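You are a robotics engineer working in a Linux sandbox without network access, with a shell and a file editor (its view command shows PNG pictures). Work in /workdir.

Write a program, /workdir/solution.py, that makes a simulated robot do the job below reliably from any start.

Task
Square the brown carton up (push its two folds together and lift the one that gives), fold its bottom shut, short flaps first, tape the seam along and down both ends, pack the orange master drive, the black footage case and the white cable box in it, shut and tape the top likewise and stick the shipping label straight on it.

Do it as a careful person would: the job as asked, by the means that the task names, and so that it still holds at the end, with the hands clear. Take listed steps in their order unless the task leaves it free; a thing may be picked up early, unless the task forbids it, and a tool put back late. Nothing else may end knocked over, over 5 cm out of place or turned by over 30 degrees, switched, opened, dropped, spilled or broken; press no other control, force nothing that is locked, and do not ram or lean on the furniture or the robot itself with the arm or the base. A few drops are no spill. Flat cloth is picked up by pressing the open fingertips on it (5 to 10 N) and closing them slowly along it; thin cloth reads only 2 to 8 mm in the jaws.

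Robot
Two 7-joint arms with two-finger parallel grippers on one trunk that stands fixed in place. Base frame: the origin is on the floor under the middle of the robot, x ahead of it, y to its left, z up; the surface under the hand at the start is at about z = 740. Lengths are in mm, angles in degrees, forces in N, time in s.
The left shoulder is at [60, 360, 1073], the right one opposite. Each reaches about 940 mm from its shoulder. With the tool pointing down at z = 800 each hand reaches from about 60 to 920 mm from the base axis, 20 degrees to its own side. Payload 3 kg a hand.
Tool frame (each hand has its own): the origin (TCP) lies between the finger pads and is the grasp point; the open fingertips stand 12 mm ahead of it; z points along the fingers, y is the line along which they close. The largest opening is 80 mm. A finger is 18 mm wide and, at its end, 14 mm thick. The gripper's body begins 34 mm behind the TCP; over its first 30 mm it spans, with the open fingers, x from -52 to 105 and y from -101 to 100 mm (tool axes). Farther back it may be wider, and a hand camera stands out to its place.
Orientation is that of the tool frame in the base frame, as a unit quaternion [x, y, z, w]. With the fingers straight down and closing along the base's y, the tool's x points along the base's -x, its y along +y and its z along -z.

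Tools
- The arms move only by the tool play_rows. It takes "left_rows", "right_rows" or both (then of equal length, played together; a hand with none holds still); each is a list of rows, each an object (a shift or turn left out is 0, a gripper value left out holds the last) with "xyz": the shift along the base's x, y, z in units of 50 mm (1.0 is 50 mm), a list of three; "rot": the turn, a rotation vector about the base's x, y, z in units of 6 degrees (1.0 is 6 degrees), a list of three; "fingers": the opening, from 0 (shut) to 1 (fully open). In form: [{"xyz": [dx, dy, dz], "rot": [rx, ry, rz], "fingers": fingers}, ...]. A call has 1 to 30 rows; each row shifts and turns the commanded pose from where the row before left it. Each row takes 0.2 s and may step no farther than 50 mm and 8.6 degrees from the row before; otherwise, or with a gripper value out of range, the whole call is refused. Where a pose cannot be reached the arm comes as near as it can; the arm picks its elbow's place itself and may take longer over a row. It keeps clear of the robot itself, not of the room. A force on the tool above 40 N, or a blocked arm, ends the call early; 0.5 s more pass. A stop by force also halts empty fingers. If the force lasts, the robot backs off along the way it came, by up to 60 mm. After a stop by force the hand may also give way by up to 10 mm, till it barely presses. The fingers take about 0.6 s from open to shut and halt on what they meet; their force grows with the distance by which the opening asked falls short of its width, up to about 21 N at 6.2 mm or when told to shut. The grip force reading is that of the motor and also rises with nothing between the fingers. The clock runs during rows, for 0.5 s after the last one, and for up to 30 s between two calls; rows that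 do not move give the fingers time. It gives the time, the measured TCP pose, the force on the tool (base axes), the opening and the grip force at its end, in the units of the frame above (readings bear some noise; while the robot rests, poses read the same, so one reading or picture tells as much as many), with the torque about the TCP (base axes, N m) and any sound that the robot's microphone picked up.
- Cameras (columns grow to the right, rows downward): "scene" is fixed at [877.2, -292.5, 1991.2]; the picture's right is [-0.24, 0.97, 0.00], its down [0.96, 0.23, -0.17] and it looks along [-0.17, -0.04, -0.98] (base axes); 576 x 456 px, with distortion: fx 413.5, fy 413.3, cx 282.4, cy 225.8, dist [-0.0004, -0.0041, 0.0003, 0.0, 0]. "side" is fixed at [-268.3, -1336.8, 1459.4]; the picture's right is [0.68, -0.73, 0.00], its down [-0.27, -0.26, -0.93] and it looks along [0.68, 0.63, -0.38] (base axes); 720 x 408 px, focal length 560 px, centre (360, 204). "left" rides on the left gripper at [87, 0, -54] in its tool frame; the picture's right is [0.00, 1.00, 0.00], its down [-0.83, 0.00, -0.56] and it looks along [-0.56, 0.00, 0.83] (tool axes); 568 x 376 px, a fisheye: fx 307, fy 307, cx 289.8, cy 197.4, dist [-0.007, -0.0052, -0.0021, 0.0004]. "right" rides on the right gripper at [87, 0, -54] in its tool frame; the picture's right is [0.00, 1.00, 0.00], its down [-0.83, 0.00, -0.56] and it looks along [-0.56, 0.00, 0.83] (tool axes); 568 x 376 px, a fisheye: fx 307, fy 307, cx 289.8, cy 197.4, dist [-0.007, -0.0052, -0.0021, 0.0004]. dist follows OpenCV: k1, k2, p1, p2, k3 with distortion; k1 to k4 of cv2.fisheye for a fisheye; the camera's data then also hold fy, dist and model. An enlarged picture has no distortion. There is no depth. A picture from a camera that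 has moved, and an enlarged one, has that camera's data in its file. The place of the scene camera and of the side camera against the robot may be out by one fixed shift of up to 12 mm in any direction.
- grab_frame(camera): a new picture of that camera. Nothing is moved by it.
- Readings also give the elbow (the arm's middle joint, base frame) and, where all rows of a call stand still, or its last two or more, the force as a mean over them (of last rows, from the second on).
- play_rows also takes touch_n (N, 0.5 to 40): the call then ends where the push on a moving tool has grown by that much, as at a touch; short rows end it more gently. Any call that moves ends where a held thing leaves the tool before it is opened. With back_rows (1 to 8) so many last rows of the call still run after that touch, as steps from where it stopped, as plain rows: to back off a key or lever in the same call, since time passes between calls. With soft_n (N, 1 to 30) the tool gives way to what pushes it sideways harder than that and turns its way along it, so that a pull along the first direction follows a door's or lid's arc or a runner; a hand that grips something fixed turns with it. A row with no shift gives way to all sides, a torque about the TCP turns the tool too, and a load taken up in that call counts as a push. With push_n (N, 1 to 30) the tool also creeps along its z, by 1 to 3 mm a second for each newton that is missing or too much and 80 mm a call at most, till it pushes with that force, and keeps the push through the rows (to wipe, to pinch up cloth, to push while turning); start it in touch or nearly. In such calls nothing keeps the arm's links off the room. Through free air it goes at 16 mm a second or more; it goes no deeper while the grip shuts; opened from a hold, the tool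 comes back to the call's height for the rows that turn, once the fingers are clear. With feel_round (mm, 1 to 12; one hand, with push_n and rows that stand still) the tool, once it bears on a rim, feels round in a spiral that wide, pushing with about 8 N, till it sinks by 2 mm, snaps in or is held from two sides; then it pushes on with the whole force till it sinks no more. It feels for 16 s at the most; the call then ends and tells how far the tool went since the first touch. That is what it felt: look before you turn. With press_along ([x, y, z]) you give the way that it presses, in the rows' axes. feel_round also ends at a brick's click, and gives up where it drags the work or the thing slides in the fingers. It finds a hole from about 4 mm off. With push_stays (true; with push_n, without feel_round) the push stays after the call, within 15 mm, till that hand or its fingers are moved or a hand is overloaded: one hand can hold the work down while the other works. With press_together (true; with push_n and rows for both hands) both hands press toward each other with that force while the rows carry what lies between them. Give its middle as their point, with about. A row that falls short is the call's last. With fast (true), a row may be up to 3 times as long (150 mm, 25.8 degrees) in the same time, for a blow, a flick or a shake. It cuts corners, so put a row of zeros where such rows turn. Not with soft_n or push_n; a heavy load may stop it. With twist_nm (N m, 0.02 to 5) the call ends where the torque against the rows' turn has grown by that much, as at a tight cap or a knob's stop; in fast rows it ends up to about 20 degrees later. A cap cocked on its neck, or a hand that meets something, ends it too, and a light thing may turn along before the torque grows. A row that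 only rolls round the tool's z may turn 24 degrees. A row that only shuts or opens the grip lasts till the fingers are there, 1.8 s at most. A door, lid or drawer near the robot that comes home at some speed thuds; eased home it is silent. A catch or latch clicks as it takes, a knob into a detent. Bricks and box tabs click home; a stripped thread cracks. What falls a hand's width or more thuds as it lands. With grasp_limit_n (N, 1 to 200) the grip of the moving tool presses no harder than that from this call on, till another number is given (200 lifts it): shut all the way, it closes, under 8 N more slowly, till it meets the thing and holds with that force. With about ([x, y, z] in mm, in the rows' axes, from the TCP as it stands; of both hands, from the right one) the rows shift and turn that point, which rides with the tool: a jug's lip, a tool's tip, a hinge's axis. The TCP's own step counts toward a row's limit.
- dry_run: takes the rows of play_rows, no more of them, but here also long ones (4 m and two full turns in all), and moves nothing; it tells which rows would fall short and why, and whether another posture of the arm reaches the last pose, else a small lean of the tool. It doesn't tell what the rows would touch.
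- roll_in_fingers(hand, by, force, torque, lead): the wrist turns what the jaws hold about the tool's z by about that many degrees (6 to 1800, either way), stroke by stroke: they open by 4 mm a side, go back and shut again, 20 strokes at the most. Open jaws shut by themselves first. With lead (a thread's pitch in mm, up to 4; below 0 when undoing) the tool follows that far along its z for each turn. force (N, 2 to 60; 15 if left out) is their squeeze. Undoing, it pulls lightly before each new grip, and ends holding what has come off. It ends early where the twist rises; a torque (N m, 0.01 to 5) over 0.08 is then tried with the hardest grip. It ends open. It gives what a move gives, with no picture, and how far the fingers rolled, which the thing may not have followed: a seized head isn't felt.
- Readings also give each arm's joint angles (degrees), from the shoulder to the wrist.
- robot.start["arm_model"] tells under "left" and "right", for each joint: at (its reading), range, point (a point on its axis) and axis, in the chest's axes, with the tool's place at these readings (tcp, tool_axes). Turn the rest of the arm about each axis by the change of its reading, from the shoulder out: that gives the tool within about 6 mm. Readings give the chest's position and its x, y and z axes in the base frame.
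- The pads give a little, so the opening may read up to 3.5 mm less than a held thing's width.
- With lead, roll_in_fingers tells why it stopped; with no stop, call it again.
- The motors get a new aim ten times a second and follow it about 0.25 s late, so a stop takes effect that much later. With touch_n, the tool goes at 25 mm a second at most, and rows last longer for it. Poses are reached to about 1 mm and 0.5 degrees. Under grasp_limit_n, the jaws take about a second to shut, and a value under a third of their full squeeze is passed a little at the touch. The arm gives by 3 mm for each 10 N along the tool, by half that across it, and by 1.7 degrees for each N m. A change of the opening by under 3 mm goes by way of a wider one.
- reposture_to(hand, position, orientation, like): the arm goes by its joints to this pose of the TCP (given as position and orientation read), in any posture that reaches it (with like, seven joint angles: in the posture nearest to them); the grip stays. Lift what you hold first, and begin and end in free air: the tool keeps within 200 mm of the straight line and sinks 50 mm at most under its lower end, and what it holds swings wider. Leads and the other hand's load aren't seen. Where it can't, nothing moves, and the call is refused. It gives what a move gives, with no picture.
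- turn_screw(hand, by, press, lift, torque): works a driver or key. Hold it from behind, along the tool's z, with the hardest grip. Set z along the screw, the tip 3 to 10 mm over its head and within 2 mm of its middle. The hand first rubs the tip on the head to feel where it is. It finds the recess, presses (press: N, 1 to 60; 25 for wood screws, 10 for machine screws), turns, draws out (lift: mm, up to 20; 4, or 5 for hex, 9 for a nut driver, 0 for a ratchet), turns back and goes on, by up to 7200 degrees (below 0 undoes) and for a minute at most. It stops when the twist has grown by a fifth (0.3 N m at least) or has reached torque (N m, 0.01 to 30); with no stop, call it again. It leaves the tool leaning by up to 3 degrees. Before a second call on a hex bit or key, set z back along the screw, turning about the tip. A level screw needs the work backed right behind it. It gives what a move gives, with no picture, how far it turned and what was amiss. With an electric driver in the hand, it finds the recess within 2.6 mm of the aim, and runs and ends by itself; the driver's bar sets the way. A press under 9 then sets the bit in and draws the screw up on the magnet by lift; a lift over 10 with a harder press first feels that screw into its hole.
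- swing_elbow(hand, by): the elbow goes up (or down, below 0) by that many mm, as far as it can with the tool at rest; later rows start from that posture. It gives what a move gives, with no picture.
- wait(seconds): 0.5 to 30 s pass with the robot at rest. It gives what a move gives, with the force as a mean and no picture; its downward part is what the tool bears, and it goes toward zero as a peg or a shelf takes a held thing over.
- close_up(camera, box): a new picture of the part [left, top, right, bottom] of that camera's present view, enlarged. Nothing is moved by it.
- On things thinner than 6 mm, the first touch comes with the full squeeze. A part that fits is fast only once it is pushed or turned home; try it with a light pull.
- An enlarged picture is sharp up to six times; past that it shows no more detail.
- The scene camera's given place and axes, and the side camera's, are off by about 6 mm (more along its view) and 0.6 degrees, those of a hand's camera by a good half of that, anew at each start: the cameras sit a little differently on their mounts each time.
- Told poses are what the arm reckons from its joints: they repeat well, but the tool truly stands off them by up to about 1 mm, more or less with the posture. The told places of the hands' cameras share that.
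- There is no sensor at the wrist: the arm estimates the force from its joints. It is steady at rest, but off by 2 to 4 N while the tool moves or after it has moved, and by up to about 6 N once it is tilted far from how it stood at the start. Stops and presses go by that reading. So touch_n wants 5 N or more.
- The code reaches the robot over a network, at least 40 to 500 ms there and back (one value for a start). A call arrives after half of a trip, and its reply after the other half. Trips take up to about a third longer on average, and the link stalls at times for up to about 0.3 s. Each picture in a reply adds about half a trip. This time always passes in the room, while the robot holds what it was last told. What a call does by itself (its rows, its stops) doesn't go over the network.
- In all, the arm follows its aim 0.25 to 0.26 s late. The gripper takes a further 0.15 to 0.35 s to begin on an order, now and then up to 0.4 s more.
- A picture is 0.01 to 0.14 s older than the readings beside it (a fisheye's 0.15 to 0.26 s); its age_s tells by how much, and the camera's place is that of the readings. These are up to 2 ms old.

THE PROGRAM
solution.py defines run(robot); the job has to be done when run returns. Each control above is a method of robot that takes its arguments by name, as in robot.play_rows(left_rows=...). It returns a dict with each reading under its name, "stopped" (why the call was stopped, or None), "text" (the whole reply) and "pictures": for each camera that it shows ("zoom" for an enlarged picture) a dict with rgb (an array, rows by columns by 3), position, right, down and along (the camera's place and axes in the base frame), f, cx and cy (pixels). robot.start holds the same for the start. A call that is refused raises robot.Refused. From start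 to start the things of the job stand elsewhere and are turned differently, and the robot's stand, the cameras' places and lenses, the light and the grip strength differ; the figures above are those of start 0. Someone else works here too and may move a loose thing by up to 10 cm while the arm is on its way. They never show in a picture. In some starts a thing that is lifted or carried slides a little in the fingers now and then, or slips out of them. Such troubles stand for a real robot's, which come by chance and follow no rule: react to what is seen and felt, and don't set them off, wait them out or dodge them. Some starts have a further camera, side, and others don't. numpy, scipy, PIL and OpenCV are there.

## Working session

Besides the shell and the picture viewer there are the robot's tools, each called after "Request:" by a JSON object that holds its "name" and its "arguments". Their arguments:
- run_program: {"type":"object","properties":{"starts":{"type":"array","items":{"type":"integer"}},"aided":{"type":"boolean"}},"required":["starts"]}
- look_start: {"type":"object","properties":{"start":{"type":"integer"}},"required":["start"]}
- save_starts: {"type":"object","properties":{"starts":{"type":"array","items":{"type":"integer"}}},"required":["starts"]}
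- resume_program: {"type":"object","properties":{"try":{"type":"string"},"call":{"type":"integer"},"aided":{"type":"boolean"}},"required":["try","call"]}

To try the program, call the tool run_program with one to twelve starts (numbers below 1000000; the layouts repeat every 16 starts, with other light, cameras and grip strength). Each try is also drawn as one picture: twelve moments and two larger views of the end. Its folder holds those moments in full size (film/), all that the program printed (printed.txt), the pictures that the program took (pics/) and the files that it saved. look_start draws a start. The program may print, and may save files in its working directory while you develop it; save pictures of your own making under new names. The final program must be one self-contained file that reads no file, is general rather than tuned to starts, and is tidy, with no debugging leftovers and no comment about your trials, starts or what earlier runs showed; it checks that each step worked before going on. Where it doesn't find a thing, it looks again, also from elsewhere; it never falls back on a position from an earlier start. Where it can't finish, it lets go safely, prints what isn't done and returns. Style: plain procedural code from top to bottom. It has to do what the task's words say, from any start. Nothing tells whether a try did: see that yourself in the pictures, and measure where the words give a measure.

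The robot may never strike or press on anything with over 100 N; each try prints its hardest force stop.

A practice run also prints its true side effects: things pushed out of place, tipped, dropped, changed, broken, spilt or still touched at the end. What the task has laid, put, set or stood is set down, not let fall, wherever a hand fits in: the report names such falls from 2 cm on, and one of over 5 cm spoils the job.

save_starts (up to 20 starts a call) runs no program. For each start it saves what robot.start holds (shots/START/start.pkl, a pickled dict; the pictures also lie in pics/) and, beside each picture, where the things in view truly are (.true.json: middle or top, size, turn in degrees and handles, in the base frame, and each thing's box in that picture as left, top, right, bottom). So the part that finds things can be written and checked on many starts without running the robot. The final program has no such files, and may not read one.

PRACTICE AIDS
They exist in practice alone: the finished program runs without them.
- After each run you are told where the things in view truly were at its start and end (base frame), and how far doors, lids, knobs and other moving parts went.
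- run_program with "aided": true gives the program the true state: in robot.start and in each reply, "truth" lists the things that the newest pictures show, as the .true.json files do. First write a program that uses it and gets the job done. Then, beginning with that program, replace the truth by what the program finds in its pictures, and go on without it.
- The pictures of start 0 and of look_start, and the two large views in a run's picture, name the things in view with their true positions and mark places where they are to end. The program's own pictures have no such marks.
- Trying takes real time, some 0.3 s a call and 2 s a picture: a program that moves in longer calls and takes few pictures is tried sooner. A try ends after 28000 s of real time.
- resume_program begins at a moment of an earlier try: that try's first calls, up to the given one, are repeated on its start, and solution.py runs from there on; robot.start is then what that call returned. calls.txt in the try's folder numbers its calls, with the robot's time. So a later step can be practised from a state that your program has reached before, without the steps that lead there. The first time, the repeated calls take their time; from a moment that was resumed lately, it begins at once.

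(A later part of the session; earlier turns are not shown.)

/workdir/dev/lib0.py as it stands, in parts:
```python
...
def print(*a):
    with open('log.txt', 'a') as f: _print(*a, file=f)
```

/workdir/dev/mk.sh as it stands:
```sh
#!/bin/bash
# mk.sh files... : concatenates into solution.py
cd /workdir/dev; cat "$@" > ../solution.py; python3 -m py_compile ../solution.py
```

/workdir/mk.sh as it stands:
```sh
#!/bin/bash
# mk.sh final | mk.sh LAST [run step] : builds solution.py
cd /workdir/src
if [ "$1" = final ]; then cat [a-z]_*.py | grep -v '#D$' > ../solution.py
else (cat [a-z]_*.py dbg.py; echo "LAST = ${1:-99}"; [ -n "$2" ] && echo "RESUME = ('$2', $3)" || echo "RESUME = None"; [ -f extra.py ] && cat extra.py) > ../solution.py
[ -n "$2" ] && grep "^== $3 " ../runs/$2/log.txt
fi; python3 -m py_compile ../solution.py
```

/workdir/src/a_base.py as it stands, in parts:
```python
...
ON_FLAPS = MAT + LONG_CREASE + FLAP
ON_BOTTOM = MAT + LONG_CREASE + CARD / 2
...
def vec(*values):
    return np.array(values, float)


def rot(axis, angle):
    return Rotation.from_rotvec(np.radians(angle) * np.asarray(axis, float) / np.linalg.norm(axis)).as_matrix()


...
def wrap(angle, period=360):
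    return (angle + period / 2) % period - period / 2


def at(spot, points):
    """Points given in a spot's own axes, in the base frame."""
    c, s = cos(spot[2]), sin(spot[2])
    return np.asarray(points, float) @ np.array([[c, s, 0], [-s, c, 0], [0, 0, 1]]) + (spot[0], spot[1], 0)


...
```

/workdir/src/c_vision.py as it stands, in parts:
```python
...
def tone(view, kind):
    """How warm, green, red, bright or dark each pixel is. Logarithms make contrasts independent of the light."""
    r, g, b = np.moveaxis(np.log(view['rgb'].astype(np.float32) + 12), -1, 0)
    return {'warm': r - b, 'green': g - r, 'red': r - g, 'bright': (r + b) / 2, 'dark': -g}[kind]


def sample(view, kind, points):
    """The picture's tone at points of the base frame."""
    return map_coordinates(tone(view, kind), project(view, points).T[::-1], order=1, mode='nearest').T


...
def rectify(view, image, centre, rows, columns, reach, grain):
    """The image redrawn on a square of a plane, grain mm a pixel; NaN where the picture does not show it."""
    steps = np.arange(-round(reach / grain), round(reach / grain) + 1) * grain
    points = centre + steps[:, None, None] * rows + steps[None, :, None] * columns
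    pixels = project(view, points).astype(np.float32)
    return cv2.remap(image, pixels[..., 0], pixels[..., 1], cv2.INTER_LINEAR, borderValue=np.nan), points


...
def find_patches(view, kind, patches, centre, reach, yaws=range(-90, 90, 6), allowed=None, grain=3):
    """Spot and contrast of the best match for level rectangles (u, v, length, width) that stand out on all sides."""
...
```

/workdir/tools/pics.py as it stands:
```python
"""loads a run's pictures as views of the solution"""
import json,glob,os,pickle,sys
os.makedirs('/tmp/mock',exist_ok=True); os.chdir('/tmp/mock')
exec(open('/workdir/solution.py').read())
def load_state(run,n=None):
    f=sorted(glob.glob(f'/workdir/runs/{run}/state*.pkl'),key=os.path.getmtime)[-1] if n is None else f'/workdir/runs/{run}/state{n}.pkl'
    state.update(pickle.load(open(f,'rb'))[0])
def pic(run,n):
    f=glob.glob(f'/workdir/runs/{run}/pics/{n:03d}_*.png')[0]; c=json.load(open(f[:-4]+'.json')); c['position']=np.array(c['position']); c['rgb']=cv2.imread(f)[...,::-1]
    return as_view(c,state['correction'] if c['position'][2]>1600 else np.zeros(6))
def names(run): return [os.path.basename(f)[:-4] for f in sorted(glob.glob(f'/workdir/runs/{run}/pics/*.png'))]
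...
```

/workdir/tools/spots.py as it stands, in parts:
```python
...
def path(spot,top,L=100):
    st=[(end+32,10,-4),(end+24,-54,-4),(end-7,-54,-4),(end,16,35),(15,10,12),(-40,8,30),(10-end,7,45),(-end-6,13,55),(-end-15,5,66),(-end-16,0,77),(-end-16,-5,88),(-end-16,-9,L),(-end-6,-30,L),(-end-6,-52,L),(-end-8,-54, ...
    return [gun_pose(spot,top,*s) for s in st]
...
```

```bash
cd /workdir && cat >> tools/pics.py <<'EOF'
def by_call(run,n):
    """the newest picture taken up to call n"""
    k=sum(l.split()[-1] in('grab_frame','close_up') for l in open(f'/workdir/runs/{run}/calls.txt').readlines()[:n])
    return pic(run,int([x for x in names(run) if not x.startswith('000')][k-1][:3]))
EOF
cat > tools/faces.py <<'EOF'
import sys,re; sys.path.insert(0,'/workdir/tools')
from pics import *
rows=[]
for run in sys.argv[1:]:
    run=os.path.basename(run.rstrip('/')); load_state(run); tiles=[]; out=''
    for l in open(f'/workdir/runs/{run}/log.txt'):
        if l.startswith('=='): step=int(l.split()[1]); top=(ON_FLAPS if step<6 else ON_BOTTOM)+52.8
        m=re.match(r'\[(\d+)\] carton (\S+)',l)
        if m: n=int(m[1]); s=vec(*map(float,m[2].split(',')))[:3]; s[2]=wrap(s[2],180)
        if l.startswith('   face') and len(tiles)<7:
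            v=by_call(run,n)
            w=rectify(v,tone(v,'warm'),at(s,top*Z),rot(Z,s[2])@X,rot(Z,s[2])@Y,130,2)[0]
            tiles.append(np.clip((np.nan_to_num(w)-np.nanmedian(w[20:-20,35:-35]))*220+160,0,255).astype(np.uint8))
            P=at(s,[[[(x0+x,c+y,top) for x in range(-12,13,3) for y in range(-10,11,2)] for c in(-52,0,52)] for x0 in range(-100,101,40)])
            t=np.median(sample(v,'warm',P),-1); c=np.minimum(t[:,0],t[:,2])-t[:,1]
            out+=f' {step}:{c.min():.2f}/{np.median(c):.2f}'
    print(run,out); tiles+=[tiles[0]*0]*(7-len(tiles)); rows.append(np.vstack(tiles))
cv2.imwrite('/workdir/pics/m.png',np.hstack(rows))
EOF
head -3 runs/041_start16/calls.txt; python3 tools/faces.py runs/041_start*
```

```text
1 4.4 s play_rows
2 7.0 s reposture_to
3 9.5 s reposture_to
041_start16  4:-0.01/-0.00 4:-0.70/-0.59 5:-0.70/-0.59 5:-0.02/-0.00 10:-0.01/-0.01 10:-0.67/-0.54
041_start23  4:-0.01/0.00 4:-0.15/-0.07 5:-0.15/-0.07 5:-0.05/-0.00
041_start25  4:-0.01/-0.00 4:-0.14/0.00 5:-0.14/0.00 5:-0.05/0.00 10:-0.00/0.00 10:-0.21/-0.00 10:-0.21/-0.00
041_start27  4:0.00/0.01 4:-0.76/-0.69 5:-0.76/-0.69 5:-0.04/-0.00 5:-0.04/-0.00 5:-0.75/-0.68 5:-0.76/-0.69
041_start28  4:-0.01/-0.00 4:-0.67/-0.54 5:-0.67/-0.54 5:-0.02/-0.00 10:-0.00/0.00 10:-0.51/-0.31 10:-0.50/-0.31
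041_start29  4:-0.01/0.00 4:-0.37/-0.07 5:-0.37/-0.07 5:-0.19/-0.00 10:-0.00/0.00 10:0.13/0.28
041_start30  4:-0.01/0.00 4:-0.71/-0.61 5:-0.70/-0.61 5:-0.02/-0.01 10:-0.00/0.00 10:-0.58/-0.38
041_start31  4:-0.02/-0.00 4:-0.65/-0.53 5:-0.66/-0.53 5:-0.02/-0.00 10:-0.01/-0.01 10:-0.00/0.00 10:-0.58/-0.42
041_start33  4:-0.01/0.01 4:-0.43/-0.24 5:-0.43/-0.23 5:-0.26/0.00 10:-0.00/0.01 10:-0.15/-0.04
041_start35  4:-0.01/0.00 4:-0.40/-0.23 5:-0.41/-0.23 5:-0.17/-0.01 10:-0.00/0.01 10:-0.25/-0.17
041_start40  4:-0.01/-0.00 4:-0.68/-0.58 5:-0.68/-0.58 5:-0.02/-0.00 10:-0.00/0.00 10:-0.62/-0.49
041_start42  4:-0.00/0.00 4:-0.00/0.00 4:-0.63/-0.41 5:-0.64/-0.41 5:-0.04/-0.01 10:0.00/0.00 10:-0.52/-0.07
```

View /workdir/pics/m.png

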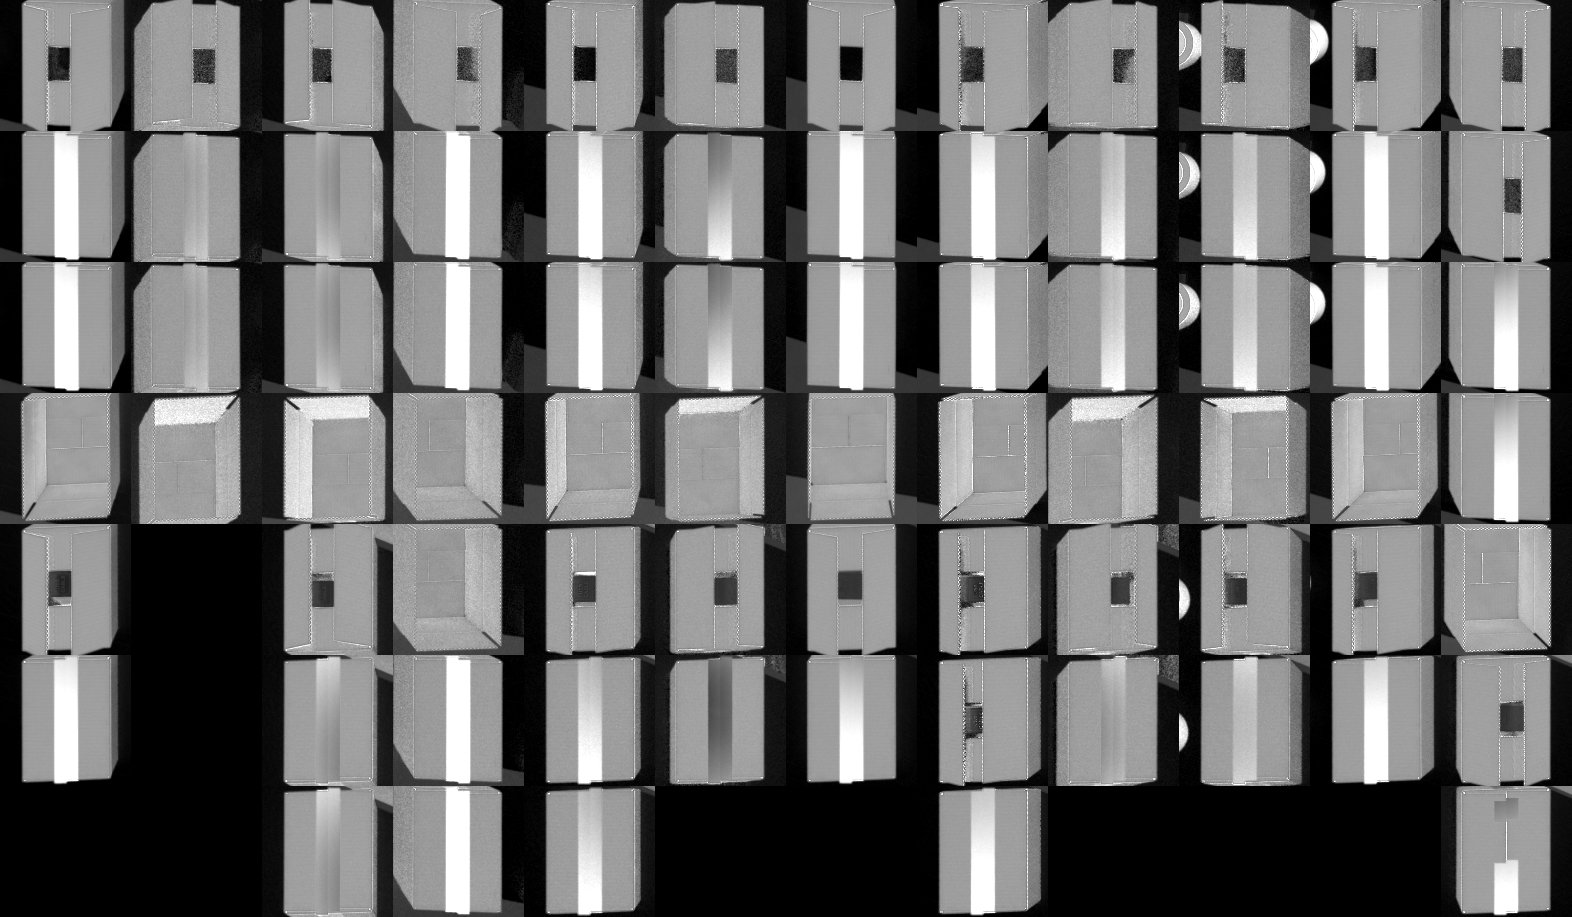

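```bash
cd /workdir; sed -n '/== 10/,/== 11/p' runs/041_start42/log.txt | cut -c1-200 | grep -v SHIFTED; for s in 16 25 28 29 30 31 33 35 40 42; do grep -E "\] (mid|side)" runs/041_start$s/log.txt | sed -E 's/\|l [^|]*//; s/ q[-0-9,]+.*//; s/ bb.*//' | tr '\n' ' '; echo; done; python3 - <<'EOF'
import sys; sys.path.insert(0,'/workdir/tools')
from pics import *
import re
run='041_start42'; load_state(run)
ns=[int(m[1]) for l in open(f'/workdir/runs/{run}/log.txt') for m in [re.match(r'\[(\d+)\] carton',l)] if m]
cv2.imwrite('/workdir/pics/m.png',np.hstack([by_call(run,n)['rgb'][...,::-1] for n in ns[-2:]]))
EOF
```

```text
== 10 tape the top [call 379] t=885.0 real=899
[380] carton 552.4,-291.4,22.6,-1.9 c0.27 yaw -158.0 or:1,-14,758/0 bl:3,-12,781/-1 wh:0,-8,809/-1 
   face 1.27
[381] carton 552.9,-291.8,22.5,-2.1 c0.28 yaw -158.0 or:1,-14,758/1 bl:3,-11,781/-0 wh:0,-8,809/-0 
[387] held |l 485,-317,863 d1,-1,7 F2,-1,11 o75 q57,52,4,76,-43,38,78 bb90 bt90 fb90 ft90 lb90 lt94 rb90 rt93 rw88 
[393] grasp |r 586,-532,768 F0,1,2 o22 bb90 bt90 fb90 ft90 lt94 rb90 rt93 rw88 
[397] pressed 7 |l 484,-318,863 d0,-1,7 F2,-1,12 o76 q58,52,4,76,-43,38,78 |r 707,-234,976 e1.8 F6,4,-4 o23 q-24,59,25,70,54,105,58 bb90 bt90 fb90 ft90 lt94 rb90 rt93 rw88 rip1
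[401] mid |l 484,-318,863 d-0,-1,7 F0,-1,11 o76 |r 570,-292,1033 d1,-1,3 e1.2 F3,1,8 o23 bb90 bt90 fb90 ft90 lt94 rb90 rt93 rw88 rip5
[403] side reach 167.8 |l 525,-222,863 d1,1,7 F2,2,12 o76 q21,48,32,97,-36,19,3 |r 569,-292,1033 d1,-1,3 e1.0 F3,1,9 o22 q-39,31,28,107,53,107,31 bb90 bt90 ft90 lb90 lt94 rt93 rip5
   [404] extra {'heard': 'snap, rip'}
[406] near |l 526,-222,863 d1,-0,7 F2,2,11 o76 q21,48,32,97,-36,18,3 |r 261,-420,844 d-1,-2,-1 F0,-0,-3 o22 q-66,33,20,141,18,93,-87 bb90 bt90 ft90 lb90 lt94 rt93 rip7
[407] down 7  |r 269,-417,843 d7,1,-0 F-5,-3,-2 o22 bb90 bt90 ft90 lb90 lt94 rt93 rip7
   [408] extra {'heard': 'snap, rip, rip'}
[408] down 7 snap, rip, rip |r 270,-416,807 d8,2,-0 F-6,-2,-1 o22 bb90 bt90 ft90 lb90 lt94 rt93 rip9
heard rrrrrsnaprrsnaprr
[410] cut 45 wall -14.0 |r 344,-384,945 e1.0 F-2,-1,-3 o22 bb90 bt90 ft90 lb90 lt94 rt93 
   [411] extra {'heard': 'snap'}
[411] cut 38 wall -14.0 |r 362,-376,955 e1.4 F-6,-3,-1 o22 bb90 bt90 ft90 lb90 lt94 rt93 
rips 0 snaps 1
[425] carton 552.7,-289.4,23.0,-1.9 c0.28 yaw -157.0 or:1,-14,758/-0 bl:3,-13,781/-1 wh:1,-10,809/-1 
   face 0.21
   tape end -1 warm 0.50,-0.45 bright -0.17,0.10
   tape end 1 warm 0.58,-0.59 bright -0.30,0.24
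== 11 stick the label on [call 434] t=1024.4 real=1087
[134] mid |r 605,-273,1117 d-1,2,4 e1.5 F1,0,4 o23 [136] side reach 168.8 |r 605,-273,1117 d-1,2,4 e1.5 F2,2,5 o23 [359] mid |r 606,-274,1034 d0,-0,4 e0.9 F4,0,4 o22 [361] side reach 168.7 |r 606,-274,1034 d0,-0,4 F2,1,3 o22 
[189] mid |r 607,-274,1117 d0,2,4 e1.5 F1,2,12 o23 [191] side reach 168.8 |r 607,-274,1117 d0,2,4 e1.5 F0,2,15 o23 [446] mid |r 526,-310,1033 d-1,0,3 e1.5 F1,1,13 o23 [448] side reach 167.9 |r 526,-310,1033 d-1,0,3 e1.3 F1,2,14 o23 [491] mid |r 529,-311,1034 d0,-2,4 e1.4 F2,2,10 o23 [493] side reach 168.8 |r 529,-311,1034 d0,-2,4 e1.0 F1,2,12 o22 
[134] mid |r 610,-272,1117 d2,2,4 e0.8 F1,-2,8 o22 [136] side reach 168.6 |r 610,-272,1117 d2,2,4 F1,-2,8 o22 [362] mid |r 518,-314,1033 d-2,1,3 e1.1 F2,-3,8 o22 [364] side reach 167.6 |r 517,-313,1033 d-2,1,3 e0.9 F2,-2,9 o22 [410] mid |r 516,-316,1033 d-2,-1,3 e1.4 F1,-2,12 o22 [412] side reach 168.2 |r 516,-316,1033 d-3,-1,3 e1.1 F1,-2,11 o22 
[172] mid |r 605,-271,1117 d-0,2,4 e1.5 F3,0,13 o24 [174] side reach 168.7 |r 605,-271,1117 d-0,2,4 e1.4 F3,1,13 o23 [383] mid |r 476,-333,1033 d-1,1,3 e1.5 F2,1,12 o24 [385] side reach 168.0 |r 476,-333,1033 d-1,1,3 e1.4 F2,1,12 o23 
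[134] mid |r 609,-271,1117 d1,-1,4 e1.3 F0,2,10 o22 [136] side reach 168.9 |r 609,-272,1117 d1,-1,4 e1.1 F-2,2,9 o22 [359] mid |r 518,-312,1033 d0,1,3 e0.8 F0,2,12 o22 [361] side reach 168.0 |r 518,-313,1033 d0,1,3 F1,4,11 o22 
[135] mid |r 608,-273,1118 d2,1,5 e1.2 F4,3,13 o22 [137] side reach 169.7 |r 608,-273,1118 d2,1,5 e1.2 F5,2,14 o22 [383] mid |r 571,-286,1033 d-0,1,3 e1.5 F3,3,12 o22 [385] side reach 168.2 |r 571,-286,1033 d-1,1,3 e1.4 F4,3,13 o22 
[171] mid |r 608,-272,1118 d2,0,4 e0.9 F4,2,8 o23 [173] side reach 169.2 |r 608,-272,1118 d2,-0,4 e1.1 F3,2,9 o22 [409] mid |r 478,-334,1033 d0,1,3 e1.0 F3,2,7 o23 [411] side reach 167.9 |r 477,-334,1033 d-0,1,3 F3,2,6 o22 
[169] mid |r 608,-271,1118 d0,2,4 e1.3 F2,-1,7 o22 [171] side reach 169.2 |r 608,-271,1118 d0,2,4 e1.2 F2,-2,9 o22 [380] mid |r 526,-308,1034 d-1,1,3 e1.3 F0,-3,9 o22 [382] side reach 168.5 |r 526,-308,1034 d-1,1,3 e1.2 F2,-2,11 o22 
[151] mid |r 605,-275,1117 d-1,-0,4 e1.1 F6,3,7 o24 [153] side reach 169.0 |r 605,-275,1117 d-1,-0,4 e1.0 F5,3,8 o24 [362] mid |r 575,-287,1033 d0,0,3 e1.6 F5,4,7 o24 [364] side reach 168.0 |r 575,-287,1033 d0,0,3 e1.3 F6,4,8 o24 
[175] mid |r 599,-270,1117 d-1,1,3 e1.3 F4,1,8 o23 [177] side reach 168.4 |r 599,-271,1117 d-1,1,3 e0.9 F2,2,9 o22 [401] mid |r 570,-292,1033 d1,-1,3 e1.2 F3,1,8 o23 [403] side reach 167.8 |r 569,-292,1033 d1,-1,3 e1.0 F3,1,9 o22 
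```

View /workdir/pics/m.png

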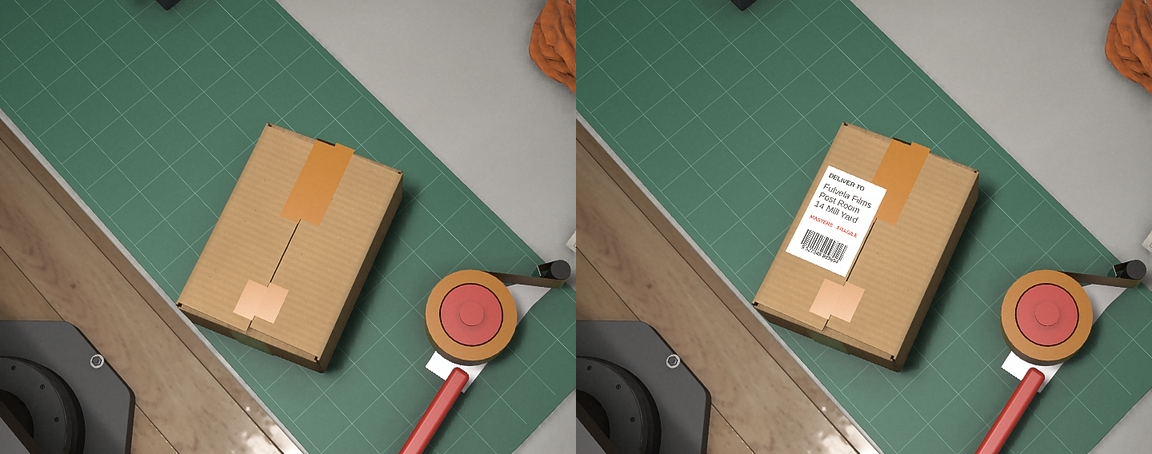

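```bash
cd /workdir && for d in $(ls -d runs/04[01]_* | sort -V); do echo "$d $(grep -E "^heard|\] cut|pressed|\] down [0-9]" $d/log.txt | sed -E 's/^\[[0-9]+\] //; s/ *\|.* F([-0-9,]+) o([0-9]+).*/ F\1 o\2/; s/rip,? ?//g' | grep -v '^down [0-9]*  *F' | tr '\n' ';' | sed -E 's/ F[-0-9,]+ o[0-9]+//g')"; done | cut -c1-230; echo "DETAIL = True" > src/extra.py; ./mk.sh 10 041_start42 10
```

```text
runs/040_start16 
runs/040_start17 pressed 7;cut 45 wall -12.5;cut 38 wall -12.5;
runs/040_start18 pressed 7;cut 45 wall -13.6;cut 38 wall -13.6;
runs/040_start19 
runs/040_start20 pressed 7;cut 45 wall -13.8;cut 38 wall -13.8;pressed 7;cut 45 wall -14.8;cut 38 wall -14.8;pressed 7;cut 45 wall -14.3;cut 38 wall -14.3;pressed 7;cut 45 wall -13.8;cut 38 wall -13.8;
runs/040_start22 pressed 7;cut 45 wall -13.9;cut 38 wall -13.9;pressed 7;
runs/040_start23 pressed 7;cut 45 wall -12.3;cut 38 wall -12.3;
runs/040_start24 
runs/040_start25 
runs/040_start26 pressed 7;cut 45 wall -14.3;cut 38 wall -14.3;
runs/041_start16 pressed 7;heard rrrrrrrrrrrrr;cut 45 wall -14.2;cut 38 wall -14.2;pressed 7;heard rrrrrrrrrrrrr;cut 45 wall -13.7;cut 38 wall -13.7;
runs/041_start23 pressed 7;heard rrrrrrrrrrrrrr;cut 45 wall -13.1;cut 38 wall -13.1;
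runs/041_start25 pressed 7;heard rrrrrrrrrrrrrr;cut 45 wall -13.9;cut 38 wall -13.9;pressed 7;heard rsnaprsnaprrrrrrrrrrrrr;cut 45 wall -14.6;cut 38 wall -14.6;pressed 7;heard rrrrrrrrrrrrr;cut 45 wall -14.7;cut 38 wall -14.7;
runs/041_start27 pressed 7;heard rrrrrrrrrrrrrr;cut 45 wall -14.4;cut 38 wall -14.4;
runs/041_start28 pressed 7;heard rrrrrrrrrrrrr;cut 45 wall -11.8;cut 38 wall -11.8;pressed 7;heard rrrrrrrrrrrr;cut 45 wall -16.0;cut 38 wall -16.0;pressed 7;heard rrrrrrrrrrrr;cut 45 wall -15.3;cut 38 wall -15.3;
runs/041_start29 pressed 7;heard rrrrrrrrrrrrr;cut 45 wall -12.2;cut 38 wall -12.2;pressed 7;heard rrrrrrrrrrrrr;cut 45 wall -16.7;cut 38 wall -16.7;
runs/041_start30 pressed 7;heard rrrrrrrrrrrr;cut 45 wall -12.9;cut 38 wall -12.9;pressed 7;heard rrrrrrrrrrrrr;cut 45 wall -14.5;cut 38 wall -14.5;
runs/041_start31 pressed 14;heard rrrrrrrrrrrrrrr;cut 45 wall -12.7;cut 38 wall -12.7;pressed 7;heard rrrrrrrrrrrrrr;cut 45 wall -13.8;cut 38 wall -13.8;
runs/041_start33 pressed 7;heard rrrrrrrrrrrrrr;cut 45 wall -12.0;cut 38 wall -12.0;pressed 7;heard rrrrrrrrrrrrrr;cut 45 wall -15.7;cut 38 wall -15.7;
runs/041_start35 pressed 7;heard rrrrrrrrrrrrrr;cut 45 wall -12.9;cut 38 wall -12.9;pressed 7;heard rrrrrrrrrrrrrr;cut 45 wall -15.6;cut 38 wall -15.6;
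runs/041_start40 pressed 7;heard rrrrrrrrrrrrrr;cut 45 wall -11.8;cut 38 wall -11.8;pressed 7;heard rsnaprsnaprrrrrrrrrrrr;cut 45 wall -13.2;cut 38 wall -13.2;
runs/041_start42 pressed 7;heard rrrrrrrrrrrrrrr;cut 45 wall -14.1;cut 38 wall -14.1;pressed 7;down 7 snap,;heard rrrrrsnaprrsnaprr;cut 45 wall -14.0;cut 38 wall -14.0;
== 10 tape the top [call 379] t=885.0 real=899
```

Request:
{"name": "resume_program", "arguments": {"try": "041_start42", "call": 379, "aided": true}}

```text
start 42: the program crashed; ended at 906 s after 15 calls; force stops 0; side effects: parcel back top is still touched; parcel front top is still touched; parcel gun is still touched; picture: runs/042_start42/film.png
truly, at the start (base frame, mm): brown carton middle [573.0, -72.0, 746.0], turned -90.0 degrees; orange master drive middle [648.0, 309.0, 755.0], turned -77.0 degrees; brown carton inside top [529.0, -72.0, 832.0], turned -90.0 degrees; black footage case middle [522.0, 104.0, 756.0], turned -113.0 degrees; white cable box middle [448.0, 305.0, 760.0], turned -24.0 degrees; shipping label middle [680.0, 152.0, 819.0], turned -90.0 degrees; brown carton front top flap middle [667.0, -73.0, 746.0], turned to 0.0 degrees (shut 90.0, open 0.0); green packing mat middle [588.0, -157.0, 742.0], turned -90.0 degrees; brown carton left top flap middle [663.0, -37.0, 753.0], turned to 0.0 degrees (shut 90.0, open 0.0); brown carton back top flap middle [666.0, -242.0, 756.0], turned to 0.0 degrees (shut 90.0, open 0.0); brown carton left wall middle [573.0, -37.0, 753.0], turned to 2.0 degrees (shut 90.0, open 0.0); label feeder middle [706.0, 152.0, 781.0], turned -90.0 degrees; brown carton back wall middle [572.0, -242.0, 756.0], turned to 178.0 degrees (shut 90.0, open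 0.0); brown carton front bottom flap middle [479.0, -71.0, 746.0], turned to 0.0 degrees (shut 90.0, open 0.0); brown carton left bottom flap middle [483.0, -36.0, 753.0], turned to 0.0 degrees (shut 90.0, open 0.0); brown carton back bottom flap middle [478.0, -241.0, 756.0], turned to 0.0 degrees (shut 90.0, open 0.0)
truly, at the end (base frame, mm): brown carton middle [590.0, -369.0, 796.0], turned -158.0 degrees; orange master drive middle [558.0, -299.0, 758.0], turned -157.0 degrees; brown carton inside top [557.0, -288.0, 752.0], turned -158.0 degrees; black footage case middle [560.0, -300.0, 781.0], turned -158.0 degrees; white cable box middle [558.0, -299.0, 809.0], turned 22.0 degrees; shipping label middle [680.0, 152.0, 819.0], turned -90.0 degrees; brown carton right top flap middle [480.0, -318.0, 842.0], turned to 91.5 degrees (shut 90.0, open 0.0); red tape gun middle [610.0, -509.0, 773.0], turned 12.0 degrees; brown carton back top flap middle [534.0, -251.0, 847.0], turned to 90.3 degrees (shut 90.0, open 0.0); brown carton right wall middle [441.0, -336.0, 796.0], turned to 87.8 degrees (shut 90.0, open 0.0); brown carton front top flap middle [573.0, -329.0, 847.0], turned to 90.2 degrees (shut 90.0, open 0.0); brown carton back wall middle [518.0, -211.0, 796.0], turned to 92.2 degrees (shut 90.0, open 0.0); brown carton back bottom flap middle [534.0, -251.0, 746.0], turned to 90.0 degrees (shut 90.0, open 0.0); brown carton front bottom flap middle [573.0, -329.0, 746.0], turned to 90.0 degrees (shut 90.0, open 0.0); brown carton left top flap middle [627.0, -261.0, 842.0], turned to 91.8 degrees (shut 90.0, open 0.0); brown carton left bottom flap middle [627.0, -261.0, 749.0], turned to 89.7 degrees (shut 90.0, open 0.0)
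truly, parts that move: brown carton front top flap turns from 90 (shut) to 0 (open) degrees: 0 at the start, -0.4 to 90.3 on the way, 90.2 at the end; brown carton left top flap turns from 90 (shut) to 0 (open) degrees: 0 at the start, 0 to 163.1 on the way, 91.8 at the end; brown carton back top flap turns from 90 (shut) to 0 (open) degrees: 0 at the start, 0 to 90.3 on the way, 90.3 at the end; brown carton left wall turns from 90 (shut) to 0 (open) degrees: 2 at the start, 2 to 132.7 on the way, 87.8 at the end; brown carton back wall turns from 90 (shut) to 0 (open) degrees: 178 at the start, 47.3 to 178 on the way, 92.2 at the end; brown carton front bottom flap turns from 90 (shut) to 0 (open) degrees: 0 at the start, -0.1 to 90.3 on the way, 90 at the end; brown carton left bottom flap turns from 90 (shut) to 0 (open) degrees: 0 at the start, 0 to 164.4 on the way, 89.7 at the end; brown carton back bottom flap turns from 90 (shut) to 0 (open) degrees: 0 at the start, 0 to 90.3 on the way, 90 at the end
Traceback (most recent call last):
  File "solution.py", line 1403, in run
    while not succeeds(*step):
              ~~~~~~~~^^^^^^^
  File "solution.py", line 1385, in succeeds
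    step(*arguments)
    ~~~~^^^^^^^^^^^^
  File "solution.py", line 1084, in tape_seam
    run_tape(lengthwise(), top)
    ~~~~~~~~^^^^^^^^^^^^^^^^^^^
  File "solution.py", line 1011, in run_tape
    take_gun()
    ~~~~~~~~^^
  File "solution.py", line 985, in take_gun
    dbg_gun()  #D
    ~~~~~~~^^
  File "solution.py", line 1490, in dbg_gun
    if say: hand_view('right')
            ^^^^^^^^^
NameError: name 'hand_view' is not defined. Did you mean: 'as_view'?
```

```bash
cd /workdir && sed -i "s/if say: hand_view('right')/if say: look('right')/" src/dbg.py && grep -B2 -A3 "heard.*snap" runs/041_start25/log.txt runs/041_start40/log.txt -h | grep -E "pressed|extra" | sed -E 's/\|l [^|]*//; s/ bb.*//' | cut -c1-200; cat > src/extra.py <<'EOF'
DETAIL = True
_dr = dbg_roller
def dbg_roller(stages, options, *a):
    if stages[0] == (-40, 8, 30):
        stages = [tuple(np.round(s, 1)) for s in (*np.linspace((15, 10, 12), stages[0], 6)[1:], *np.linspace(stages[0], stages[1], 5)[1:])]
    _dr(stages, options, *a)
EOF
./mk.sh 10 041_start42 10
```

```text
   [199] extra {'heard': 'snap'}
   [442] extra {'heard': 'rip, snap, rip, snap, rip'}
[442] pressed 7 |r 666,-256,975 e1.7 F6,4,-3 o23 q-24,49,20,84,57,105,51
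   [456] extra {'heard': 'snap'}
   [461] extra {'heard': 'thud'}
   [501] extra {'heard': 'snap'}
   [161] extra {'heard': 'snap'}
   [358] extra {'heard': 'rip, snap, rip, snap, rip'}
[358] pressed 7 |r 714,-233,975 e1.6 F8,5,-7 o23 q-24,59,26,70,55,103,58
   [372] extra {'heard': 'snap'}
== 10 tape the top [call 379] t=885.0 real=899
```

Request:
{"name": "resume_program", "arguments": {"try": "041_start42", "call": 379, "aided": true}}

```text
start 42: the program ran to its end; ended at 1035 s after 79 calls; force stops 0; side effects: none; picture: runs/043_start42/film.png
truly, at the start (base frame, mm): brown carton middle [573.0, -72.0, 746.0], turned -90.0 degrees; orange master drive middle [648.0, 309.0, 755.0], turned -77.0 degrees; brown carton inside top [529.0, -72.0, 832.0], turned -90.0 degrees; black footage case middle [522.0, 104.0, 756.0], turned -113.0 degrees; white cable box middle [448.0, 305.0, 760.0], turned -24.0 degrees; shipping label middle [680.0, 152.0, 819.0], turned -90.0 degrees; brown carton front top flap middle [667.0, -73.0, 746.0], turned to 0.0 degrees (shut 90.0, open 0.0); green packing mat middle [588.0, -157.0, 742.0], turned -90.0 degrees; brown carton left top flap middle [663.0, -37.0, 753.0], turned to 0.0 degrees (shut 90.0, open 0.0); brown carton back top flap middle [666.0, -242.0, 756.0], turned to 0.0 degrees (shut 90.0, open 0.0); brown carton left wall middle [573.0, -37.0, 753.0], turned to 2.0 degrees (shut 90.0, open 0.0); label feeder middle [706.0, 152.0, 781.0], turned -90.0 degrees; brown carton back wall middle [572.0, -242.0, 756.0], turned to 178.0 degrees (shut 90.0, open 0.0); brown carton front bottom flap middle [479.0, -71.0, 746.0], turned to 0.0 degrees (shut 90.0, open 0.0); brown carton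 left bottom flap middle [483.0, -36.0, 753.0], turned to 0.0 degrees (shut 90.0, open 0.0); brown carton back bottom flap middle [478.0, -241.0, 756.0], turned to 0.0 degrees (shut 90.0, open 0.0)
truly, at the end (base frame, mm): brown carton middle [591.0, -367.0, 796.0], turned -157.0 degrees; shipping label middle [680.0, 152.0, 819.0], turned -90.0 degrees; brown carton left top flap middle [627.0, -259.0, 842.0], turned to 91.8 degrees (shut 90.0, open 0.0); brown carton left wall middle [666.0, -241.0, 796.0], turned to 87.8 degrees (shut 90.0, open 0.0); brown carton front top flap middle [574.0, -327.0, 847.0], turned to 90.2 degrees (shut 90.0, open 0.0); brown carton back top flap middle [534.0, -249.0, 847.0], turned to 90.2 degrees (shut 90.0, open 0.0); brown carton back wall middle [518.0, -210.0, 796.0], turned to 92.2 degrees (shut 90.0, open 0.0); green packing mat middle [588.0, -157.0, 742.0], turned -90.0 degrees; brown carton right top flap middle [481.0, -318.0, 842.0], turned to 91.4 degrees (shut 90.0, open 0.0); brown carton right wall middle [442.0, -336.0, 796.0], turned to 87.8 degrees (shut 90.0, open 0.0); red tape gun middle [613.0, -509.0, 773.0], turned 12.0 degrees; label feeder middle [706.0, 152.0, 781.0], turned -90.0 degrees; orange crew t-shirt middle [1077.0, -335.0, 781.0], its own corners (two of the hem, then the upper outer ends) [[1033.0, -471.0, 742.0], [1058.0, -335.0, 741.0], [1154.0, -421.0, 743.0], [998.0, -405.0, 741.0]], the middle of its top edge [1086.0, -195.0, 749.0], 13% lying open
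truly, parts that move: brown carton front top flap turns from 90 (shut) to 0 (open) degrees: 0 at the start, 0 to 90.4 on the way, 90.2 at the end; brown carton left top flap turns from 90 (shut) to 0 (open) degrees: 0 at the start, 0 to 91.9 on the way, 91.8 at the end; brown carton back top flap turns from 90 (shut) to 0 (open) degrees: 0 at the start, 0 to 90.3 on the way, 90.2 at the end; brown carton left wall turns from 90 (shut) to 0 (open) degrees: 2 at the start, 2 to 87.8 on the way, 87.8 at the end; brown carton back wall turns from 90 (shut) to 0 (open) degrees: 178 at the start, 92.2 to 178 on the way, 92.2 at the end; brown carton front bottom flap turns from 90 (shut) to 0 (open) degrees: 0 at the start, 0 to 90 on the way, 90 at the end; brown carton left bottom flap turns from 90 (shut) to 0 (open) degrees: 0 at the start, 0 to 89.7 on the way, 89.7 at the end; brown carton back bottom flap turns from 90 (shut) to 0 (open) degrees: 0 at the start, 0 to 90 on the way, 90 at the end
```

```bash
cd /workdir && d=$(ls -d runs/* | sort -V | tail -1); grep -v SHIFTED $d/log.txt | sed -E 's/\|l [^|]*//; s/ bb.*//' | cut -c1-160
```

```text
== 10 tape the top [call 379] t=885.0 real=0
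[380] carton 554.6,-290.9,22.8,-2.0 c0.26 yaw -158.0 or:-0,-9,758/0 bl:1,-10,781/-1 wh:-0,-9,809/-1 
   face 1.19
[381] carton 555.1,-291.2,22.7,-2.1 c0.28 yaw -158.0 or:-0,-8,758/0 bl:1,-10,781/-1 wh:-0,-8,809/-1 
[387] held 
[393] grasp |r 586,-531,768 F-2,2,4 o22 bt90 ft90 lt92 rb90 rt92 rw88 
   g28,17,5 a0,-0
[400] 24,-46,-4 d-0.9,-1.1 F1,-2 T0.10 o21.9 g27,17,4 a1,-0 b2 
   [401] extra {'heard': 'rip, snap, rip'}
[401] -7,-47,-4 d6.9,-1.8 F8,-3 T-0.87 o22.8 g28,20,4 a3,-2 b1 rip, snap, rip
   [402] extra {'heard': 'snap, rip'}
[402] -7,-38,-4 d5.8,-1.8 F6,-4 T-0.84 o22.8 g28,19,4 a4,-2 b1 snap, rip
[402] pressed 7 |r 708,-232,975 e1.8 F5,4,-4 o23 q-23,59,25,70,54,104,58 bt90 fb90 ft90 lt92 rt92 rw88 rip3
[403] -7,-14,-4 d5.4,-1.7 F6,-3 T-0.71 o22.8 g28,20,4 a4,-2 b1 rip
[404] 8,-6,-2 d0.5,-0.6 F3,-3 T-0.16 o21.9 g29,18,4 a1,-2 b1 
[405] 13,6,12 d-1.3,-0.6 F2,-3 T0.24 o21.9 g29,18,4 a1,-2 b1 
[406] 12,9,30 d-0.3,-0.8 F2,-3 T0.27 o21.9 g30,18,4 a0,-2 b1 
[407] 0,16,35 d0.1,-2.0 F2,-4 T0.29 o21.9 g29,18,4 a0,-2 b1 
[408] -14,7,35 d7.2,4.2 F5,4 T-0.76 o21.9 g30,18,4 a0,-2 b1 rip
[409] 70,7,30 d6.0,4.0 F2,9 T-0.61 o22.5 g29,19,4 a2,-2 b1 rip
[410] 15,10,12 d4.1,3.1 F3,8 T-0.25 o22.8 g28,19,4 a4,-1 b1 rip
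[410] mid |r 571,-289,1033 d1,1,3 e1.1 F3,2,8 o23 bt90 fb90 ft90 lt92 rt91 rw88 rip7
[412] side reach 168.1 |r 571,-290,1033 d1,1,3 e1.1 F3,2,10 o22 q-39,32,28,106,54,107,31 bt90 fb90 ft90 lt92 rt91 rw88 rip7
[413] 4,9.6,15.6 d3.8,2.1 F4,8 T-0.25 o21.9 g29,18,4 a0,-1 b1 rip
[414] -7,9.2,19.2 d3.8,2.5 F3,9 T-0.15 o21.9 g29,18,5 a0,-0 b1 rip
[415] -18,8.8,22.8 d4.2,2.6 F2,9 T-0.29 o21.9 g28,18,4 a0,-1 b1 
[416] -29,8.4,26.4 d4.5,2.6 F3,6 T-0.27 o21.9 g28,18,5 a0,-0 b1 rip
[417] -40,8.0,30.0 d4.8,2.9 F3,6 T-0.48 o21.9 g29,18,4 a0,-0 b1 
[418] -58,7.8,33.8 d3.9,2.9 F2,5 T-0.54 o21.9 g28,18,4 a1,-0 b1 rip
[419] -77,7.5,37.5 d5.0,3.1 F3,5 T-0.66 o21.9 g29,18,5 a0,-1 b1 rip
[420] 28,7.2,41.2 d4.0,3.0 F3,6 T-0.53 o21.9 g29,18,5 a1,-0 b1 rip
[421] 10,7.0,45.0 d3.5,2.8 F3,4 T-0.42 o21.9 g29,18,5 a1,-1 b1 rip
[422] -6,13,55 d-2.2,-2.5 F0,-3 T0.44 o21.9 g29,18,4 a0,-1 b1 
[423] -16,5,66 d-0.5,-1.5 F1,-3 T0.32 o21.9 g29,18,5 a-0,-0 b1 
[424] -20,-5,88 d-0.3,-1.0 F1,-3 T0.40 o21.9 g29,18,5 a0,-1 b1 
[425] -22,-10,100 d-0.0,-1.7 F1,-2 T0.32 o21.9 g29,18,4 a0,-1 b1 
[425] near |r 265,-419,844 F1,1,-2 o22 q-66,34,20,140,19,93,-87 bt90 fb90 ft90 lt92 rt91 rw88 rip14
[426] down 6 rip |r 271,-416,842 d6,3,-1 F-6,-1,-2 o22 bt90 fb90 ft90 lt92 rt91 rw88 rip15
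   g30,17,5 a0,-1
[428] down 6 rip |r 272,-415,806 d7,3,-1 F-3,-1,-1 o22
   g30,17,5 a0,-1
heard rsnaprsnaprrrrrrrrrrrrrr
[430] -15,-48,87 d0.8,1.4 F0,-3 T0.39 o21.9 g29,17,5 a-0,-0 b4 
[431] -15,-48,73 d0.6,-0.6 F-1,-3 T0.43 o21.9 g30,17,5 a0,-0 b4 
[432] -14,-48,60 d-0.5,-0.3 F-2,-4 T0.69 o21.9 g29,17,5 a0,-0 b4 
[433] -12,-48,45 d-1.1,-0.7 F-2,-3 T0.81 o22.2 g29,17,5 a-1,-1 b4 
[433] cut 45 wall -14.0 |r 346,-384,946 e1.0 F-2,-0,-3 o22 bt90 ft90 lt92 rt91 rw88 
   [434] extra {'heard': 'snap'}
[434] -10,-48,38 d-2.1,0.1 F-5,-2 T0.92 o22.5 g30,17,5 a-2,-0 b4 snap
[434] cut 38 wall -14.0 |r 363,-376,957 F-4,-3,-2 o22 bt90 ft90 lt92 rt91 rw88 
[435] -49,-46,40 d1.1,-0.4 F2,-2 T0.28 o22.5 g30,16,5 a-2,-1 b4 
[437] 24,30,0 d2.4,0.3 F2,-2 T0.15 o21.9 g29,17,4 a-0,-1 b4 
rips 0 snaps 1
[449] carton 555.6,-289.4,23.1,-2.0 c0.28 yaw -157.0 
   face 0.21
   tape end -1 warm 0.48,-0.44 bright -0.17,0.11
   tape end 1 warm 0.57,-0.57 bright -0.31,0.24
== 11 stick the label on [call 458] t=1034.5 real=209
```

```bash
cd /workdir && rm src/extra.py; python3 tools/ends.py runs/041_start{16,28,29,30,33,42}
```

```text
(no output)
```

View /workdir/pics/m.png

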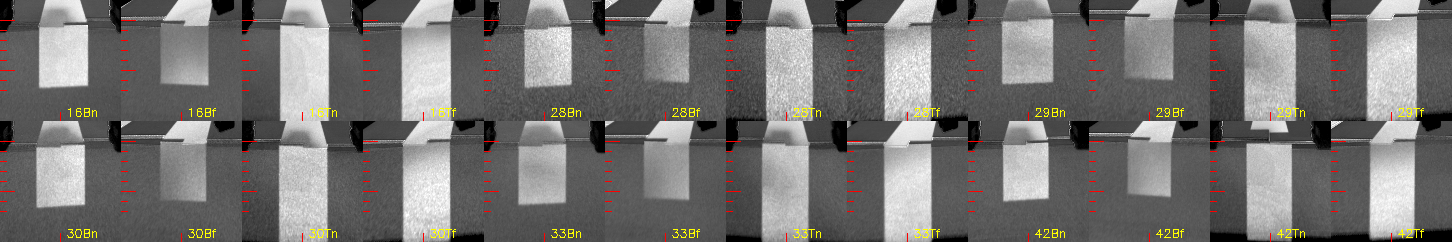

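```bash
cd /workdir; grep -nE "roller\(\(end - depth|for stroke|wall = |end \+ 24" runs/040_start22/solution.py; grep -h "heard" runs/040_start2[02]/log.txt | head
```

```text
1003:    roller((-20, 70, 0, -180), (60, 50, 0), (end + 10, 35, 0), (end + 32, 10, -4), (end + 24, -54, -4), step=25, turn=6)
1006:        roller((end - depth, -54, -4), (end - depth, -44, -4), step=3)
1011:    roller((end - depth, -14, -4), (end + 8, -6, -2), step=4)
1024:    for stroke, step in ((2, 0.25), (41, 4)):
1029:    wall = (measured('right')[0] - gun_pose(0, -53, 100)[0]) @ along
   [142] extra {'heard': 'snap'}
   [196] extra {'heard': 'snap'}
   [250] extra {'heard': 'snap'}
   [304] extra {'heard': 'snap'}
   [161] extra {'heard': 'snap'}
   [373] extra {'heard': 'rip, snap, rip'}
   [385] extra {'heard': 'snap, rip'}
   [387] extra {'heard': 'snap'}
```

```bash
cd /workdir && python3 - <<'EOF'
s=open('tools/faces.py').read()
a=s.index("            P=at"); b=s.index("    print(run")
s=s[:a]+"""            P=at(s,[[[(x0+x,c+y,top) for x in range(-8,9,2) for y in range(-10,11,2)] for c in(-44,0,44)] for x0 in range(-100,101,20)])
            c=np.max([(t[:,1:2]-t[:,::2]).min(1) for t in (np.median(sample(v,k,P),-1) for k in ('warm','bright'))],0)
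            out+=f' {step}:{c.min():.2f}/{np.median(c):.2f}'
"""+s[b:]
open('tools/faces.py','w').write(s)
EOF
python3 tools/faces.py runs/041_start* runs/040_start{17,18,20,22,26}
```

```text
041_start16  4:-0.65/0.05 4:0.42/0.58 5:0.42/0.58 5:-0.03/-0.01 10:-0.09/0.07 10:0.37/0.54
041_start23  4:-0.45/0.01 4:0.08/0.10 5:0.08/0.10 5:-0.04/-0.00
041_start25  4:-0.55/0.03 4:0.08/0.15 5:0.08/0.15 5:-0.11/-0.03 10:-0.28/0.07 10:0.10/0.16 10:0.10/0.16
041_start27  4:-0.39/0.02 4:0.58/0.68 5:0.58/0.68 5:-0.14/-0.10 5:-0.14/-0.11 5:0.57/0.67 5:0.57/0.67
041_start28  4:-0.70/0.01 4:0.32/0.52 5:0.32/0.53 5:-0.02/0.01 10:0.03/0.07 10:0.14/0.30 10:0.14/0.30
041_start29  4:-0.45/0.02 4:0.08/0.23 5:0.09/0.24 5:-0.04/-0.01 10:0.04/0.07 10:0.30/0.45
041_start30  4:-0.70/0.04 4:0.42/0.60 5:0.42/0.60 5:-0.01/0.02 10:-0.12/0.07 10:0.08/0.37
041_start31  4:-0.50/0.07 4:0.34/0.53 5:0.33/0.52 5:-0.13/-0.09 10:0.06/0.07 10:-0.01/-0.00 10:0.22/0.41
041_start33  4:-0.33/0.02 4:0.15/0.23 5:0.15/0.23 5:-0.12/-0.08 10:0.04/0.07 10:0.09/0.14
041_start35  4:-0.42/0.05 4:0.17/0.22 5:0.17/0.22 5:-0.11/-0.08 10:0.03/0.05 10:0.13/0.15
041_start40  4:-0.52/0.06 4:0.39/0.57 5:0.40/0.57 5:-0.10/-0.08 10:0.04/0.06 10:0.28/0.48
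041_start42  4:-0.45/0.04 4:-0.44/-0.00 4:0.10/0.41 5:0.11/0.41 5:-0.10/-0.06 10:0.01/0.06 10:0.00/0.23
040_start17 Traceback (most recent call last):
  File "/workdir/tools/faces.py", line 17, in <module>
    print(run,out); tiles+=[tiles[0]*0]*(7-len(tiles)); rows.append(np.vstack(tiles))
                            ~~~~~^^^
IndexError: list index out of range
```

```bash
cd /workdir && cat > /tmp/inside.py <<'EOF'
import sys,re; sys.path.insert(0,'/workdir/tools')
from pics import *
import pics
_t=pics.tone
pics.tone=lambda v,k: -_t(v,'warm') if k=='cool' else _t(v,k)
tiles=[]
for run in sys.argv[1:]:
    run=os.path.basename(run); load_state(run); out=''; pend=None
    for l in open(f'/workdir/runs/{run}/log.txt'):
        m=re.match(r'\[(\d+)\] carton (\S+)',l)
        if m: s=vec(*map(float,m[2].split(',')))[:3]
        m=re.match(r'== (7|8|9) .*call (\d+)',l)
        if m:
            k=int(m[1])-7; v=by_call(run,int(m[2])); tiles.append(cv2.resize(v['rgb'][...,::-1],None,fx=.45,fy=.45))
            out+=' |'
            for j,(kind,size,z) in enumerate((('warm',(105,56),766),('cool',(85,50),790),('bright',(110,52),822))):
                if j in(k,k+1): out+=f" {kind[0]}{'+' if j==k else '-'}{find_patches(v,kind,[(0,0,*size)],at(s,z*Z),80)[1]:.2f}"
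    if out: print(run,out)
cv2.imwrite('/workdir/pics/m.png',np.vstack([np.hstack(tiles[i:i+6]) for i in (0,6)]))
EOF
python3 /tmp/inside.py runs/041_start*
```

```text
041_start16  | w+0.69 c-0.15 | c+0.35 b-0.52 | b+0.67
041_start25  | w+0.63 c-0.15 | c+0.35 b-0.47 | b+0.90
041_start28  | w+0.70 c-0.19 | c+0.36 b-0.55 | b+0.75
041_start29  | w+0.68 c-0.13 | c+0.35 b-0.55 | b+0.65
041_start30  | w+0.63 c-0.16 | c+0.34 b-0.48 | b+0.71
041_start31  | w+0.71 c-0.19 | c+0.30 b-0.49 | b+0.62
041_start33  | w+0.67 c-0.15 | c+0.33 b-0.59 | b+0.71
041_start35  | w+0.64 c-0.16 | c+0.29 b-0.72 | b+0.55
041_start40  | w+0.71 c-0.21 | c+0.25 b-0.51 | b+0.63
041_start42  | w+0.75 c-0.19 | c+0.38 b-0.56 | b+0.56
```

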